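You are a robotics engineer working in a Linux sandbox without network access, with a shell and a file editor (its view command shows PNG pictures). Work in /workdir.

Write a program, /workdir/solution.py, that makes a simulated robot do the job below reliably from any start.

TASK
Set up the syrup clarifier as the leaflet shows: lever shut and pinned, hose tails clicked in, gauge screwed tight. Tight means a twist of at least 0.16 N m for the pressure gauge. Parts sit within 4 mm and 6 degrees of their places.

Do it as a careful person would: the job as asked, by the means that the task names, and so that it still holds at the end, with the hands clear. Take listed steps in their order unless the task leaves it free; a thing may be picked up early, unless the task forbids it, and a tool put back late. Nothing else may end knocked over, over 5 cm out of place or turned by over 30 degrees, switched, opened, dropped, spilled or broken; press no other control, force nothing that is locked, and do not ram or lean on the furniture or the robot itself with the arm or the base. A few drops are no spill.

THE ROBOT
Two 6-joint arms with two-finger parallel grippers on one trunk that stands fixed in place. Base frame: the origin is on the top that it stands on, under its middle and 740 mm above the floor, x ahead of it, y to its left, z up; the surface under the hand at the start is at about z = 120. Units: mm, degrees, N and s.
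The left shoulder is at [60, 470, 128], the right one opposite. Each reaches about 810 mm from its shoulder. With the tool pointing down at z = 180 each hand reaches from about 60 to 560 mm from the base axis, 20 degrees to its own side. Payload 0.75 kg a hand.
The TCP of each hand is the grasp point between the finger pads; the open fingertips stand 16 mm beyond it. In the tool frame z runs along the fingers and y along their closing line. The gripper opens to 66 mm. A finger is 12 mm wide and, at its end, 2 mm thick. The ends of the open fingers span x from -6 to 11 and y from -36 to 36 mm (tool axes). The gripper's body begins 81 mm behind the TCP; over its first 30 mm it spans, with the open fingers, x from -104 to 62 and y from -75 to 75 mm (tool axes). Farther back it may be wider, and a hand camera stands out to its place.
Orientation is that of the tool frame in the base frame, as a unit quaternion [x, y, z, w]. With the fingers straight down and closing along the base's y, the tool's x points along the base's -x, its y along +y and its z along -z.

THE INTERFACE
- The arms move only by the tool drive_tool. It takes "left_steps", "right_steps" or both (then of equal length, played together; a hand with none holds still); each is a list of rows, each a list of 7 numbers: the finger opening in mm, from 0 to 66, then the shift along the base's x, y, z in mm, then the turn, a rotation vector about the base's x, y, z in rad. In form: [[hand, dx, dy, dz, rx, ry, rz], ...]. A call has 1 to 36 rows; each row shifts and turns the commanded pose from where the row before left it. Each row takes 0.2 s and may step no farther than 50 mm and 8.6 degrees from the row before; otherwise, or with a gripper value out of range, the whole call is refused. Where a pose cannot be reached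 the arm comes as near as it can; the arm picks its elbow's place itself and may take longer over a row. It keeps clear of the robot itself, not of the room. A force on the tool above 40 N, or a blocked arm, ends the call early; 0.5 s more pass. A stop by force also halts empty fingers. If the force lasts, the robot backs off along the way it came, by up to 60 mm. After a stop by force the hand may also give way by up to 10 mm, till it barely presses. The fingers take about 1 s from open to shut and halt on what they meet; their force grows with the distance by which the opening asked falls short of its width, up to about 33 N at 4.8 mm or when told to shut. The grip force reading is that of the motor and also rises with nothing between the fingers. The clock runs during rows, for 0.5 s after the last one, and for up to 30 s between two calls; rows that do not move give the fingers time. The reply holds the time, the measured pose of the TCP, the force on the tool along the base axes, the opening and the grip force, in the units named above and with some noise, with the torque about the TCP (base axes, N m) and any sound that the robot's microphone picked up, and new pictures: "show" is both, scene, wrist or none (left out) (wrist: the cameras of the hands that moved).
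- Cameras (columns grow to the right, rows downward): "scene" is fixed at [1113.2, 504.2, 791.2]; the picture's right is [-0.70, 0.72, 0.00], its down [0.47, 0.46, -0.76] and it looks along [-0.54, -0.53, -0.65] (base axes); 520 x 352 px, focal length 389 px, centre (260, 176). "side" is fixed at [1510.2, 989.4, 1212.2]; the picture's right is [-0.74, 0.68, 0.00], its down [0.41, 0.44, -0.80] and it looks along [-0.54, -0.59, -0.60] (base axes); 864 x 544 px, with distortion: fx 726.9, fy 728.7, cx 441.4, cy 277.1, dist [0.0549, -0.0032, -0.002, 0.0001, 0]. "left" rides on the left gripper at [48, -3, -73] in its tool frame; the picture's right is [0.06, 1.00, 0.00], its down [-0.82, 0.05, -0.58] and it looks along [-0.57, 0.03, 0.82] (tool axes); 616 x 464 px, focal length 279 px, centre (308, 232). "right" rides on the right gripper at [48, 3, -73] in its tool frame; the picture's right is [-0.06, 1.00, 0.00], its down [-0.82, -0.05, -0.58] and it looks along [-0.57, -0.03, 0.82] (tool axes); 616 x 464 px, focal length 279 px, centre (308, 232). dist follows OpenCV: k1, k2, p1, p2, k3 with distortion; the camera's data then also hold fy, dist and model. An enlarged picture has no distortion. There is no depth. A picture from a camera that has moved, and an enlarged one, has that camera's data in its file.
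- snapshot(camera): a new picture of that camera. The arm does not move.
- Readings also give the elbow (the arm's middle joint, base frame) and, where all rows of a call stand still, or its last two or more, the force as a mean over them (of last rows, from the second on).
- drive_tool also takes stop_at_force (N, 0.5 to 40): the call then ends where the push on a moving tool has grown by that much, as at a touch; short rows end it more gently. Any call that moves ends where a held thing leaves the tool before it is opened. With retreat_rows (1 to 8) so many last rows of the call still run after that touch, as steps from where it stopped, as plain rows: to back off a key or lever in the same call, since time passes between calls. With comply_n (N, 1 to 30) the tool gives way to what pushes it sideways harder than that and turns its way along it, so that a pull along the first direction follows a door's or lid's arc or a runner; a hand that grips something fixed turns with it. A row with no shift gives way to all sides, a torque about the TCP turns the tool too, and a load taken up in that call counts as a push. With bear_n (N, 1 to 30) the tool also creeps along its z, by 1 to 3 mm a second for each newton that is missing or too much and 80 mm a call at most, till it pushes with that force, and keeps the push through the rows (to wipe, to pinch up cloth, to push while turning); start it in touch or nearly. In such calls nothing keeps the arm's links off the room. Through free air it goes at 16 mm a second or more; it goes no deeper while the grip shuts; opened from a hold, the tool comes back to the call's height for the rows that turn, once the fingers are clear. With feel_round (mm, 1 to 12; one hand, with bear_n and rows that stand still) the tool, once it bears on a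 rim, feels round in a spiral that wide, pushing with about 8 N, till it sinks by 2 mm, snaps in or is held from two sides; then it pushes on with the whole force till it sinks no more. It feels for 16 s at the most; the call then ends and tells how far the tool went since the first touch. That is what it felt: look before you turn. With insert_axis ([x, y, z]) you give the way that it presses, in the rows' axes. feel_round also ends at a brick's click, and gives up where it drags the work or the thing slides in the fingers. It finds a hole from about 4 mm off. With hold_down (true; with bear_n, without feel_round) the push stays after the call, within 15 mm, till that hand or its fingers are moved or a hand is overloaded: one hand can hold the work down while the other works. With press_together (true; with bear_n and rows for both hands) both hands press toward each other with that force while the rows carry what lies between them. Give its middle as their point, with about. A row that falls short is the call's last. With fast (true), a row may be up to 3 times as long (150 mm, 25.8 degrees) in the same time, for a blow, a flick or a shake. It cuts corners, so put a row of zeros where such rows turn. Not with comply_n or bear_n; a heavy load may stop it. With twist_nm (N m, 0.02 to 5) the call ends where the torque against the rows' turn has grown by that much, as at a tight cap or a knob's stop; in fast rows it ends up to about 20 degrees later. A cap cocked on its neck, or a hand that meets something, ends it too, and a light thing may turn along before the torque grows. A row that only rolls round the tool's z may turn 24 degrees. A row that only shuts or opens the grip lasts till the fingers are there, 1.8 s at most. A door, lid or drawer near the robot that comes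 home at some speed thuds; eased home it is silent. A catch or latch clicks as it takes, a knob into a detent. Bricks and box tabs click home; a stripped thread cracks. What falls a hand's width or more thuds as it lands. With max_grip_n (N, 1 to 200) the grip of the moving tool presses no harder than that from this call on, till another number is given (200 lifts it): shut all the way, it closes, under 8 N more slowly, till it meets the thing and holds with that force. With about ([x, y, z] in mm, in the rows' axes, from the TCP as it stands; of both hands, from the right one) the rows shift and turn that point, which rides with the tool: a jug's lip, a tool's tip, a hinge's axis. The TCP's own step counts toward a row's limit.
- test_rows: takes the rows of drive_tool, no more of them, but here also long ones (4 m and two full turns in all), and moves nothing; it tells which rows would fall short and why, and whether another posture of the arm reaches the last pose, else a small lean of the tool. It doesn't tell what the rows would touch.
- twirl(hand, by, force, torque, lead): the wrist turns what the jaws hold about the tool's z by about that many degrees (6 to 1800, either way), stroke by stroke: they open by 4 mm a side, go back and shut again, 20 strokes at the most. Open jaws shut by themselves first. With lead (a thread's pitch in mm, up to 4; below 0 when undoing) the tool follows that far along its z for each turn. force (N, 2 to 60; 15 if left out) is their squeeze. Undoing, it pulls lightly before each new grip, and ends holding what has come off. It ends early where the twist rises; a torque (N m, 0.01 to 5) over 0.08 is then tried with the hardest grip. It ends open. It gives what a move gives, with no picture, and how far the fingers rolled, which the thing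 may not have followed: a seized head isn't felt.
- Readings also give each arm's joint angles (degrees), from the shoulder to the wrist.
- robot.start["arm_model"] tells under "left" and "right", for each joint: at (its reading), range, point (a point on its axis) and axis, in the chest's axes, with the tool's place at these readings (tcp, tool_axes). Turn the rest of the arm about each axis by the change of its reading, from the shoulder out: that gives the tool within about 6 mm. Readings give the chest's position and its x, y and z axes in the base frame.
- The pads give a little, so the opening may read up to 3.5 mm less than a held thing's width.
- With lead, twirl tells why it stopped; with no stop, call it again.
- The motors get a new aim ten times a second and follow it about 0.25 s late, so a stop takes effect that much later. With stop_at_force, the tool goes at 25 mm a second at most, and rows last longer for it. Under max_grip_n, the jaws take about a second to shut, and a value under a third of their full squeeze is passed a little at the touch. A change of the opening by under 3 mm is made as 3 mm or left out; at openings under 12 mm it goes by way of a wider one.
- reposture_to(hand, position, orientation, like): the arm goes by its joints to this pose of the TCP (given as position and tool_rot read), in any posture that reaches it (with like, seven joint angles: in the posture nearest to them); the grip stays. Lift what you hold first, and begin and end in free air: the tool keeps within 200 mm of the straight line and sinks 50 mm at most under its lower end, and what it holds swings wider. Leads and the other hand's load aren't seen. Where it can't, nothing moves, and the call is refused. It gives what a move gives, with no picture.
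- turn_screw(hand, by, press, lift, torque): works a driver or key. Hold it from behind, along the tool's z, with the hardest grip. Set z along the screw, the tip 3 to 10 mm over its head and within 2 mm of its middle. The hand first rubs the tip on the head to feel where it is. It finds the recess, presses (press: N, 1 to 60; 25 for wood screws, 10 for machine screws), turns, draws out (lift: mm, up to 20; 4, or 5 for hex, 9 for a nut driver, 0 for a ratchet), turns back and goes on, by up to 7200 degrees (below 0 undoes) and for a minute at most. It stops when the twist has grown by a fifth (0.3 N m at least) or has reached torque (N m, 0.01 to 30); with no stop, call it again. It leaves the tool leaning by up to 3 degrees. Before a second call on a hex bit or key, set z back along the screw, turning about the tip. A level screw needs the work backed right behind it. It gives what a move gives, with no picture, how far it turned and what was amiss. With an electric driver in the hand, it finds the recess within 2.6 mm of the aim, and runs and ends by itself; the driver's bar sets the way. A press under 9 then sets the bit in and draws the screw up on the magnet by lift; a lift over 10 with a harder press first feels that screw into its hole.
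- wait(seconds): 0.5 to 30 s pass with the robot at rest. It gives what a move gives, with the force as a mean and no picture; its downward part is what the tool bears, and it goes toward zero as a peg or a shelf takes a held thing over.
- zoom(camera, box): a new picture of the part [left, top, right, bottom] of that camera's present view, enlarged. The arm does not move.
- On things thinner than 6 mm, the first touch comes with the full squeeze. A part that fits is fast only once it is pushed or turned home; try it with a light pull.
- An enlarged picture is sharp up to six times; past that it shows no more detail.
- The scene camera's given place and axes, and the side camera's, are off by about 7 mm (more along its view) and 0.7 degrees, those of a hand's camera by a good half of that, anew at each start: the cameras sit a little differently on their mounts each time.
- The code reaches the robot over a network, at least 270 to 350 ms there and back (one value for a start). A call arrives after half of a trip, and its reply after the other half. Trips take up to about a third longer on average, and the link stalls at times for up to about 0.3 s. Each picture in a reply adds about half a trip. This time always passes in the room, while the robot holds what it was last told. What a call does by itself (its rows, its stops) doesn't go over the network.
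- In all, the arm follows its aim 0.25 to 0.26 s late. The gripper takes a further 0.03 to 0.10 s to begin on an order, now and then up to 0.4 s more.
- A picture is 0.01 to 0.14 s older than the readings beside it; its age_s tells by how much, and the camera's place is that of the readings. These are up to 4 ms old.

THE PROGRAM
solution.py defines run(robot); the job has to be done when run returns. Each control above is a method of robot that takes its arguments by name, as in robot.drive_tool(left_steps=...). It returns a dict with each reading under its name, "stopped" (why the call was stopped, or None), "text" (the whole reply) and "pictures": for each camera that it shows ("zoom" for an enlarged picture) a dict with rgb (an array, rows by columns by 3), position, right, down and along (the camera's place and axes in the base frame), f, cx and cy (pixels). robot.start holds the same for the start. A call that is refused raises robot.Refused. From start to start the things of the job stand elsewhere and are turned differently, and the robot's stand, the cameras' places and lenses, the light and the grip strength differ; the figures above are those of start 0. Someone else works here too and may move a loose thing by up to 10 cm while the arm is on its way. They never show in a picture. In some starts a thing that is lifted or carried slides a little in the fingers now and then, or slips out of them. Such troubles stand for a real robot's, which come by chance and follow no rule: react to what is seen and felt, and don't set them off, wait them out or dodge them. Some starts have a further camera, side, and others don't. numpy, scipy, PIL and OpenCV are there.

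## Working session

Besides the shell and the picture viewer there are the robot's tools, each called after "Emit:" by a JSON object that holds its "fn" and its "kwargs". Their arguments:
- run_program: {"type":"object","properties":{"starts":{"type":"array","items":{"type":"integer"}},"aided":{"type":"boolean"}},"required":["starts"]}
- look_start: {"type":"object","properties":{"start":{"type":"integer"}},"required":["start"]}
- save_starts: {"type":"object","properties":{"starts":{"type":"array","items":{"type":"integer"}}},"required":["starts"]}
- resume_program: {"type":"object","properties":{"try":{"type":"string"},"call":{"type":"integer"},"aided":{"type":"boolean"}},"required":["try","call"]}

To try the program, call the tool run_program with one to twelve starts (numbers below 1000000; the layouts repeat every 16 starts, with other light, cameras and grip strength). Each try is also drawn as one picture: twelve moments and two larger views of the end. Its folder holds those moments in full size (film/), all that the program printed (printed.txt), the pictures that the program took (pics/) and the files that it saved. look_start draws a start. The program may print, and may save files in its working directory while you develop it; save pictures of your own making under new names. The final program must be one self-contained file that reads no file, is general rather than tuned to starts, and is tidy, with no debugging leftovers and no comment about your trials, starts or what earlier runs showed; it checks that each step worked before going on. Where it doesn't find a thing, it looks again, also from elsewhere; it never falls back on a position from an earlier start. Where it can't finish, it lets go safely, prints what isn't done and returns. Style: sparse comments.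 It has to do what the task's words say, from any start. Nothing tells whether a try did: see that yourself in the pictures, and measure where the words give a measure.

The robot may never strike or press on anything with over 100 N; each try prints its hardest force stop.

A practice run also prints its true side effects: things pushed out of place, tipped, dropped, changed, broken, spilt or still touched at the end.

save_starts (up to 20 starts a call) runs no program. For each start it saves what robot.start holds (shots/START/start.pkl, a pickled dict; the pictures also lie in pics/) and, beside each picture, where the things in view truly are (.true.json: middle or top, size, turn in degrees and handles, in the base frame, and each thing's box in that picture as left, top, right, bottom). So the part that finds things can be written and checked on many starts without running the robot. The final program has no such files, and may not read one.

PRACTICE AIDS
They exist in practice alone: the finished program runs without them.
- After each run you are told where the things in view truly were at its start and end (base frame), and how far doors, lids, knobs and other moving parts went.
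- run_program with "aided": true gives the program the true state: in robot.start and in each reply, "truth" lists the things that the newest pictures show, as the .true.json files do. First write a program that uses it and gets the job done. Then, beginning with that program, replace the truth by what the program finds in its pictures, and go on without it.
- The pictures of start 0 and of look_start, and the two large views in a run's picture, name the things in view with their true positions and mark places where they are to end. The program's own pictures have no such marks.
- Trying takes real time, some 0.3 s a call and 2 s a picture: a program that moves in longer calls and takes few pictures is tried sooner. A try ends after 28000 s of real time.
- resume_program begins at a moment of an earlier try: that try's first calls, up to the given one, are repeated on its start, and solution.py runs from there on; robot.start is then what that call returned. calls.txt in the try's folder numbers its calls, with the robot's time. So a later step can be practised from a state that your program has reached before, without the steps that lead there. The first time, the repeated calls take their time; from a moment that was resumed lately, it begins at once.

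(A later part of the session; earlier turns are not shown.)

View /workdir/pics/a.png

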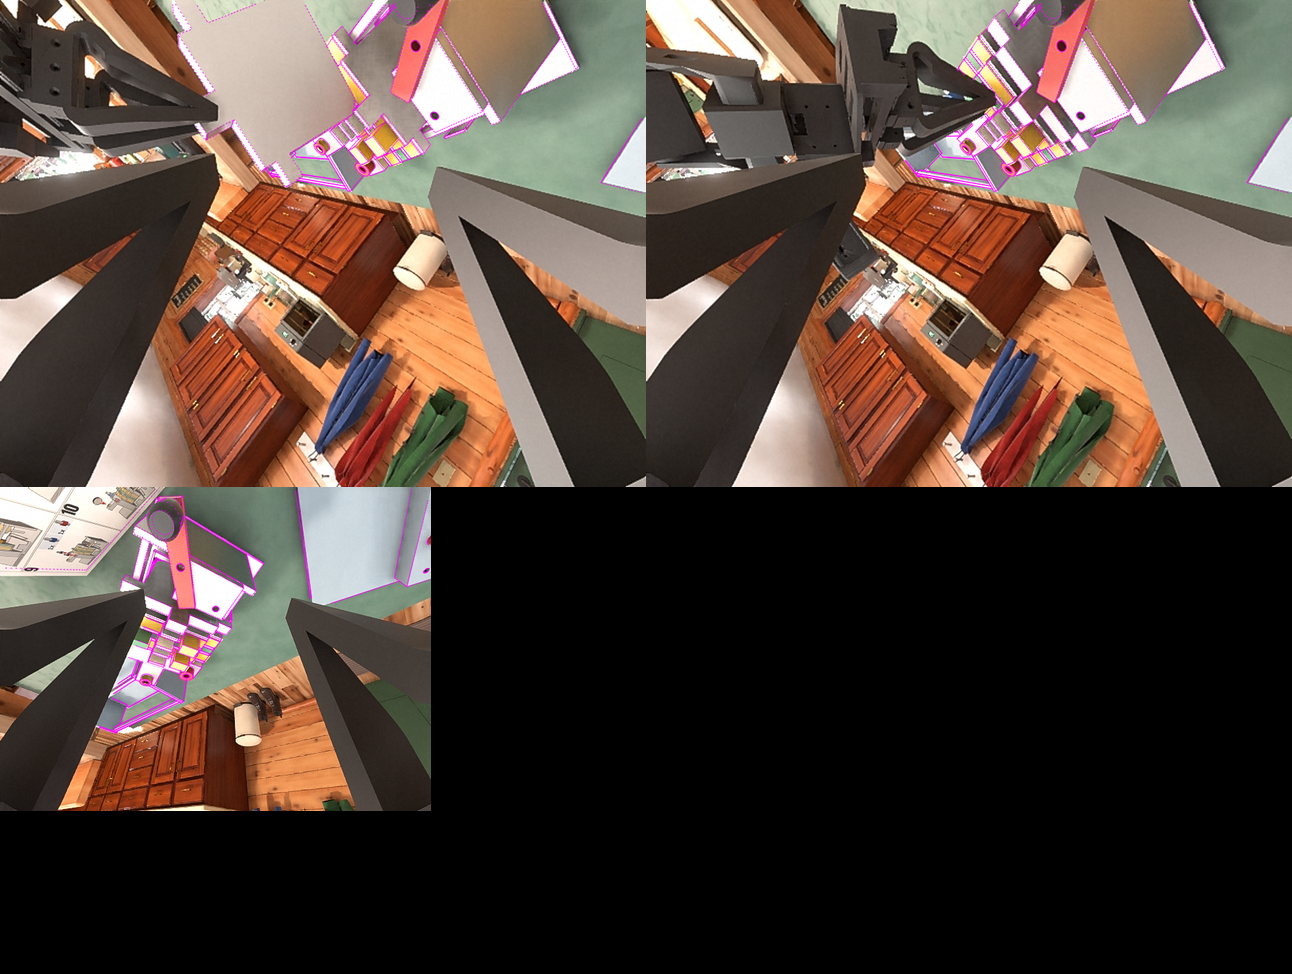

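```bash
cd /workdir && wc -l src/*.py && cat solution.py && cat dev/harness.py
```

```text
  204 src/a_geometry.py
   87 src/b_things.py
  209 src/c_vision.py
  193 src/d_arms.py
  304 src/e_cell.py
  137 src/f_loose.py
  146 src/f_press.py
  112 src/g_handling.py
  112 src/g_pan.py
  110 src/h_plates.py
   87 src/j_lever.py
  211 src/k_plugs.py
   17 src/z_trace.py
 1929 total
import sys; sys.path.insert(0,'/workdir/dev')
from harness import *
def run(robot):
    c=begin(robot,'/workdir/runs/030_start0/ck_pan.pkl')
    try:
        stack_plates(c); save(c,'plates')
        shut_lever(c); save(c,'lever')
        fit_pin(c); save(c,'pin')
        fit_tail(c,'red'); fit_tail(c,'blue'); save(c,'tails')
        fit_gauge(c); save(c,'gauge')
        tighten_gauge(c)
    except Trouble as e: print('TROUBLE',e)
    finally: finish(c)
import pickle, copy, traceback, time, os
import lib
from lib import *
class Spy:
    """Counts calls, logs them, and remembers the last truth."""
    def __init__(s,robot,n=0):
        s._r=robot; s.start=robot.start; s.Refused=robot.Refused; s.n=n; s.log=[]; s.cell=None; s.truth={}; s.verbose=False; s.pics=[]
    def __getattr__(s,name):
        f=getattr(s._r,name)
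        def g(**k):
            r=f(**k); s.n+=1
            for t in r.get('truth',[]) or []: s.truth[t['name']]=t
            c=s.cell
            if r.get('stopped') or s.verbose: trace('   call',s.n,name,{a:b for a,b in k.items() if 'steps' not in a},r['text'][:600].replace('\n',' | ') if s.verbose else r['stopped'])
            for l in r['text'].split('\n'):
                if (':' not in l and name not in('zoom','snapshot')) or 'sound' in l or 'heard' in l: trace('   call',s.n,'SAYS',l)
            if c and 't' in r:
                s.log.append(dict(n=s.n,name=name,k={a:b for a,b in k.items() if 'steps' not in a},sides=[h for h in SHOULDERS if h+'_steps' in k],r={a:b for a,b in r.items() if a not in('pictures','truth')},
                   **{h:dict(cmd=getattr(c,h).command.copy(),play=getattr(c,h).play.copy(),aim=getattr(c,h).aim.copy(),trim=getattr(c,h).trim.copy()) for h in SHOULDERS}))
            return r
        return g
def save(cell,name):
    r=cell.robot; sh=cell.shapes; cell.robot=None; cell.shapes={}
    pickle.dump((cell,r.n,r.start),open(f'ck_{name}.pkl','wb')); cell.robot=r; cell.shapes=sh
    trace('CHECKPOINT',name,'call',r.n,'t',cell.readings['t'])
def begin(robot,path=None,cls=None):
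    cls=cls or getattr(lib,'Job',Cell)
    if path:
        cell,n,start=pickle.load(open(path,'rb')); spy=Spy(robot,n); spy.start=start; cell.robot=spy; cell.__class__=cls; cell.sounds=[]
        for a in (cell.left,cell.right): a.adrift=getattr(a,'adrift',False); a.held=getattr(a,'held',0)
        for k,(sh,c,T) in cell.parts.items():
            new={'press':PRESS,'rack':RACK,'tray':TRAY,'lever':LEVER,'gauge':GAUGE,'leaflet':LEAFLET,'pin':PIN,'pan':getattr(lib,'PAN',None),**TAILS}.get(k) or PLATES[k.split()[0]]
            cell.parts[k]=(new,c,T)
    else:
        spy=Spy(robot); cell=cls(spy)
    spy.cell=cell
    old=cell.picture
    return cell
def finish(cell):
    pickle.dump(cell.robot.log,open('log.pkl','wb'))
def overlay(view,items,k=2,col=(255,0,255)):
    im=cv2.resize(view.rgb,None,fx=k,fy=k,interpolation=cv2.INTER_CUBIC)
    for j,(m,T) in enumerate(items):
        i,u,n=view.outline(m,T,items[:j]+items[j+1:])
        for a,b in zip(u,n):
            a=(a+.5)*k-.5; t=np.array([b[1],-b[0]])*1.2
            cv2.line(im,tuple(((a-t)*16).astype(int)),tuple(((a+t)*16).astype(int)),col,1,cv2.LINE_AA,4)
    return im
def shot(name,view,items,k=1.5):
    cv2.imwrite(name+'.png',overlay(view,items,k)[...,::-1])
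```

```bash
cd /workdir && cat src/a_geometry.py src/b_things.py
```

```text
"""Sets up the syrup clarifier: pan, plate stack, lever, pin, hose tails and gauge."""
import itertools

import cv2
import numpy as np
from scipy.optimize import least_squares
from scipy.spatial.transform import Rotation

# ---------------------------------------------------------------- poses (mm, degrees)


def turn(axis, degrees):
    c, s = np.cos(np.radians(degrees)), np.sin(np.radians(degrees))
    i, j = (axis + 1) % 3, (axis + 2) % 3
    T = np.eye(4)
    T[i, i], T[i, j], T[j, i], T[j, j] = c, -s, s, c
    return T


def rx(degrees):
    return turn(0, degrees)


def ry(degrees):
    return turn(1, degrees)


def rz(degrees):
    return turn(2, degrees)


def at(x=0.0, y=0.0, z=0.0):
    T = np.eye(4)
    T[:3, 3] = x, y, z
    return T


def flat(x, y, yaw):
    return at(x, y) @ rz(yaw)


def inv(T):
    U = np.eye(4)
    U[:3, :3] = T[:3, :3].T
    U[:3, 3] = -U[:3, :3] @ T[:3, 3]
    return U


def apply(T, points):
    return np.asarray(points, float) @ T[:3, :3].T + T[:3, 3]


def twist(x):
    T = at(*x[:3])
    T[:3, :3] = cv2.Rodrigues(np.radians(np.array(x[3:], float)))[0]
    return T


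def untwist(T):
    return np.r_[T[:3, 3], Rotation.from_matrix(T[:3, :3]).as_rotvec(degrees=True)]


def wrap(degrees):
    return (degrees + 180) % 360 - 180


def bearing(v):
    return np.degrees(np.arctan2(v[1], v[0]))


def yaw_of(T):
    return bearing(T[:3, 0])


def tilt_of(T):
    return np.degrees(np.arccos(np.clip(T[2, 2], -1, 1)))


def norm(v):
    return np.linalg.norm(v, axis=-1)


def between(A, B, s):
    x = untwist(inv(A) @ B)
    return A @ twist(x * s)


def leaning(azimuth, tilt, roll=0.0):
    """Fingers down, leant toward the azimuth; with roll 0 the camera is on the lower side."""
    return rz(azimuth) @ ry(180 - tilt) @ rz(roll)


# ---------------------------------------------------------------- shapes


class Piece:
    """A convex solid between two polygons, or only the mouth of a hole."""

    def __init__(self, low, high, colour=None, smooth=False, solid=True):
        self.low, self.high, self.colour, self.smooth, self.solid = low, high, colour, smooth, solid

    def moved(self, T):
        return Piece(apply(T, self.low), apply(T, self.high), self.colour, self.smooth, self.solid)


def moved(T, pieces):
    return [p.moved(T) for p in pieces]


def prism(outline, z0, z1, colour=None, top=None, **kind):
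    lift = lambda xy, z: np.c_[np.array(xy, float), np.full(len(xy), float(z))]
    return Piece(lift(outline, z0), lift(outline if top is None else top, z1), colour, **kind)


def rectangle(x0, x1, y0, y1):
    return [(x0, y0), (x1, y0), (x1, y1), (x0, y1)]


def box(x0, x1, y0, y1, z0, z1, colour=None):
    return prism(rectangle(x0, x1, y0, y1), z0, z1, colour)


def rod(x, y, radius, z0, z1, colour=None, top=None, solid=True):
    a = np.arange(24) * np.pi / 12
    ring = np.c_[np.cos(a), np.sin(a)]
    return prism(ring * radius + (x, y), z0, z1, colour, ring * (top or radius) + (x, y), smooth=True, solid=solid)


def hole(x, y, radius, z):
    return rod(x, y, radius, z - 1, z, solid=False)


class Shape:
    """Pieces with points along their edges, for fitting to pictures and for clearance."""
    SIDES = 14

    def __init__(self, pieces, step=2.5):
        self.pieces = pieces
        edges, planes = [], []
        for p in pieces:
            low2, high2 = np.roll(p.low, -1, 0), np.roll(p.high, -1, 0)
            side = np.cross(low2 - p.low, p.high - p.low)
            side /= norm(side)[:, None]
            up = np.cross(p.high[1] - p.high[0], p.high[2] - p.high[1])
            up = np.tile(up / norm(up), (len(side), 1))
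            no = np.zeros((len(side), 1))
            edges.append(np.c_[p.high, high2, side, up, no, no + p.solid])
            if p.solid:
                edges.append(np.c_[p.low, low2, side, -up, no, no + 1])
                edges.append(np.c_[p.low, p.high, side, np.roll(side, 1, 0), no + p.smooth, no + 1])
                k = 2 if len(side) > 12 else 1
                out = np.cross(np.roll(p.low, -k, 0) - p.low, p.high - p.low)[::k]
                out = np.r_[out / norm(out)[:, None], up[:1], -up[:1]]
                faces = np.c_[out, (out * np.r_[p.low[::k], p.high[:1], p.low[:1]]).sum(1)]
                planes.append(faces[np.arange(self.SIDES) % len(faces)])
        self.planes = np.concatenate(planes).astype(np.float32)
        edges = np.concatenate(edges)
        span = edges[:, 3:6] - edges[:, :3]
        count = np.maximum(1, np.round(norm(span) / step)).astype(int)
        e, span = np.repeat(edges, count, 0), np.repeat(span, count, 0)
        points = e[:, :3] + span * np.concatenate([(np.arange(n) + 0.5) / n for n in count])[:, None]
        a, b, smooth = e[:, 6:9], e[:, 9:12], e[:, 12] > 0
        in1, in2, in3 = (self.distance(points + 0.4 * v) < 0 for v in (a - b, b - a, a + b))
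        keep = np.where(smooth, ~in3, (~in1 & ~in2) | ((in1 ^ in2) & in3)) | (e[:, 13] == 0)
        self.points, self.along = points[keep], (span / norm(span)[:, None])[keep]
        self.face1, self.face2, self.smooth = a[keep], b[keep], smooth[keep]
        self.skin = self.points[np.unique((self.points // 5).astype(int), axis=0, return_index=True)[1]]
        self.low, self.high = points.min(0), points.max(0)
        self.middle, self.radius = (self.low + self.high) / 2, norm(self.high - self.low) / 2

    def distance(self, points):
        d = points.astype(np.float32) @ self.planes[:, :3].T - self.planes[:, 3]
        return d.reshape(len(points), len(self.planes) // self.SIDES, self.SIDES).max(2).min(1)

    def hides(self, eye, points, margin):
        room = self.planes[:, 3] + np.float32(margin) - self.planes[:, :3] @ eye.astype(np.float32)
        rate = (points - eye).astype(np.float32) @ self.planes[:, :3].T
        rate[np.abs(rate) < 1e-6] = 1e-6
        t = (room / rate).reshape(len(points), len(self.planes) // self.SIDES, self.SIDES)
        enters = (rate < 0).reshape(t.shape)
        return (np.where(enters, t, 0).max(2) < np.minimum(np.where(enters, 1, t).min(2), 1)).any(1)

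    def visible(self, eye):
        f1, f2 = (((eye - self.points) * f).sum(1) > 0 for f in (self.face1, self.face2))
        i = np.flatnonzero(np.where(self.smooth, f1 ^ f2, f1 | f2))
        return i[~self.hides(eye, self.points[i], -0.4)]


def clearance(shape, T, others, limit=25.0):
    """The least gap between a shape and the table or the others, up to the limit."""
    least = min(limit, apply(T, shape.skin)[:, 2].min())
    for other, U in others:
        V = inv(U) @ T
        if norm(apply(V, shape.middle) - other.middle) > shape.radius + other.radius + least:
            continue
        for a, b, W in ((shape, other, V), (other, shape, inv(V))):
            points = apply(W, a.skin)
            near = max(least, 0)
            points = points[((points > b.low - near) & (points < b.high + near)).all(1)]
            if len(points):
                least = min(least, b.distance(points).min())
    return float(least)


# ---------------------------------------------------------------- the things of the job
# The press: origin under the head's inner face, x from head to cam, y from front to back.

PRESS_MIDDLE = (24.0, -12.5, 0.0)
PIVOT, PIN_HOLE = (104.7, 0.0), (104.7, -36.2)
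LEVER_OPEN, LEVER_SHUT, KNOB = 30.0, -90.0, 79.8
SOCKETS = {'red': (-16.4, -50.3), 'blue': (-16.4, 50.3)}
PORT = (-68.5, 0.0)
PRESS = Shape([
    box(-95, 143, -100, 75, 0, 5.2), box(-32, 0, -68, 68, 5.2, 129.4), box(-86, -32, -16.5, 16.5, 103.5, 129.4),
    *(rod(x, y, 10.5, 129.4, 142, colour) for colour, (x, y) in SOCKETS.items()),
    *(hole(x, y, 5.1, 142) for x, y in SOCKETS.values()),
    rod(*PORT, 9.5, 129.4, 139.7, 'yellow'), hole(*PORT, 5.5, 139.7),
    box(134.8, 142.3, -68, 68, 5.2, 117.2), box(94.3, 142.3, -50.2, 14, 118.3, 127.8), hole(*PIN_HOLE, 3.7, 127.8),
    box(0, 134.8, 54.3, 61.7, 94.5, 107), box(0, 134.8, -61.7, -54.3, 94.5, 107),
    rod(*PIVOT, 5, 5.2, 67.7), rod(*PIVOT, 4, 91.7, 118.3),
    prism([(81.2, -49.3), (81.2, 54), (73.6, 54), (73.6, -34.2), (80.2, -49.3)], 5.2, 11.2),
    box(0, 81.2, 54, 59, 5.2, 11.2), box(-90.4, -5.2, -95.4, -77.7, 5.2, 5.65)])
LEVER = Shape([box(-8.8, 88.6, -9, 9, 131.3, 139, 'red'), hole(36.2, 0, 3.7, 139), rod(0, -8, 22, 67.7, 91.7),
               rod(KNOB, 0, 9.1, 139, 168, top=11.2), rod(KNOB, 0, 11.2, 168, 172.4, top=7)])

# The plates: origin at the middle of the top edge, x across the thickness.
PLATE_KINDS = {'pad': (2, 0, 'white'), 'frame': (8, -29, 'yellow'), 'ribbed': (5, 29, 'green'), 'end': (7, 0, None)}
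RACKED = ['pad'] * 4 + ['frame', 'frame', 'ribbed', 'end']
STACK = ['pad', 'frame', 'pad', 'ribbed', 'pad', 'frame', 'pad', 'end']
RACK_TOP, PRESS_TOP = 119.0, 129.6


def plate_pieces(half, tab, colour):
    body = prism([(-40.6, -100), (40.6, -100), (50, -90.6), (50, 0), (-50, 0), (-50, -90.6)], -half, half, colour)
    upright = [body, box(-70, 70, -22.5, -10, -half, half, colour), box(tab - 11, tab + 11, 0, 22, -half, half, colour)]
    return moved(rz(90) @ rx(90), upright)


def rack_slot(i):
    return at(118.8 - 33.6 * i, 0, RACK_TOP)


PLATES = {kind: Shape(plate_pieces(*size)) for kind, size in PLATE_KINDS.items()}
RACK = Shape([box(-150, 150, -78.5, 78.5, 0, 6),
              box(140.3, 146.5, -65.8, 65.8, 6, 96.5), box(-146.5, -140.3, -65.8, 65.8, 6, 96.5),
              box(-140.3, 140.3, 54, 61.5, 84, 96.1), box(-140.3, 140.3, -61.5, -54, 84, 96.1)])

# The tray: origin under the middle of its block, y toward the gauge.
TRAY = Shape([box(-146, 38.6, -111, 111, 0, 11), box(-20, 20, -101, 101, 11, 41.3), hole(0, -82.8, 3.3, 41.3)])
TRAY_SEATS = {'red': at(0, -35.4, 41.3), 'blue': at(0, 15.2, 41.3), 'gauge': at(0, 75.9, 41.3)}

# Tails, gauge and pin: origin where they come to rest on their seat, z up their axis.
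TAILS = {colour: Shape([rod(0, 0, 4.5, -11, 0), rod(0, 0, 9.5, 0, 14.2, colour), rod(0, 0, 5.6, 14.2, 21.7),
                        rod(0, 0, 5.6, 21.7, 28.3, top=4.5), rod(0, 0, 5.6, 28.3, 35.5, top=4.5)], 1.5) for colour in SOCKETS}
DIAL = 34.4
GAUGE = Shape([rod(0, 0, 2.3, -8.3, -6.5, top=3.3), rod(0, 0, 3.3, -6.5, 0),
               prism([rz(a)[:2, 0] * 6.9 for a in range(30, 390, 60)], 0, 14.5, 'yellow'),
               rod(0, 0, 20.9, -10, 10, 'black').moved(at(z=DIAL) @ rx(90))], 1.5)
PIN = Shape([rod(0, 0, 1.6, -24.3, -21.2, top=2.8), rod(0, 0, 2.8, -21.2, 0), rod(0, 0, 8.1, 0, 15.2, 'black'),
             rod(0, 0, 8.1, 15.2, 18.3, top=6)], 1.0)

# The pan: origin under its middle, y toward its nose.
PAN = Shape([box(-33.4, 33.4, -75.4, 75.4, 0, 1.3), box(-33.4, -32.1, -73, 73, 1.3, 12.6), box(32.1, 33.4, -73, 73, 1.3, 12.6),
             box(-31, 31, 74.1, 75.4, 1.3, 12.6), box(-31, 31, -75.4, -74.1, 1.3, 12.6), box(-15, 15, -78, -75.4, 2, 39.5)], 2.0)
PAN_TAB = Shape([box(-15, 15, -78, -75.4, 12.6, 39.5)], 1.0)
PAN_HOME = at(36.8, -21.4, 5.2)


def hand_shape(width):
    pieces = [prism([(-20, -75), (20, -75), (33, -20), (33, 20), (20, 75), (-20, 75), (-33, 20), (-33, -20)], -102, -77),
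              box(-55, 20, -16, 16, -135, -102), rod(0, 0, 36, -235, -130),
              box(-105, -55, -22, 22, -130, -84), box(30, 63, -11, 11, -89, -69)]
    finger = [prism(rectangle(-26, 22, 6.5, 28), -52, 16, top=rectangle(-1.5, 8.5, 0, 1.8)), box(-28, 24, 6.5, 28, -77, -52)]
    return Shape(pieces + both_fingers(finger, width), 3.0)


def both_fingers(finger, width):
    one = moved(at(y=width / 2), finger)
    return one + [Piece(p.low[::-1] * (1, -1, 1), p.high[::-1] * (1, -1, 1)) for p in one]


def finger_ends(width):
    finger = prism(rectangle(-16.1, 16.5, 4, 20.2), -25, 16, top=rectangle(-1.5, 8.55, 0, 1.75))
    return Shape(both_fingers([finger], width), 1.0)


FOREARM_SHAPE = Shape([rod(0, 0, 32, -30, 190), rod(0, 0, 54, 190, 345)], 15.0)

# The leaflet leans on a foot along x, its face toward -y.
LEAFLET = Shape([prism(rectangle(-210, 210, -96.5, -92), 0, 265, 'white', top=rectangle(-210, 210, 55, 59)),
                 box(-210, 210, -92, 96.5, 0, 3)], 5.0)
```

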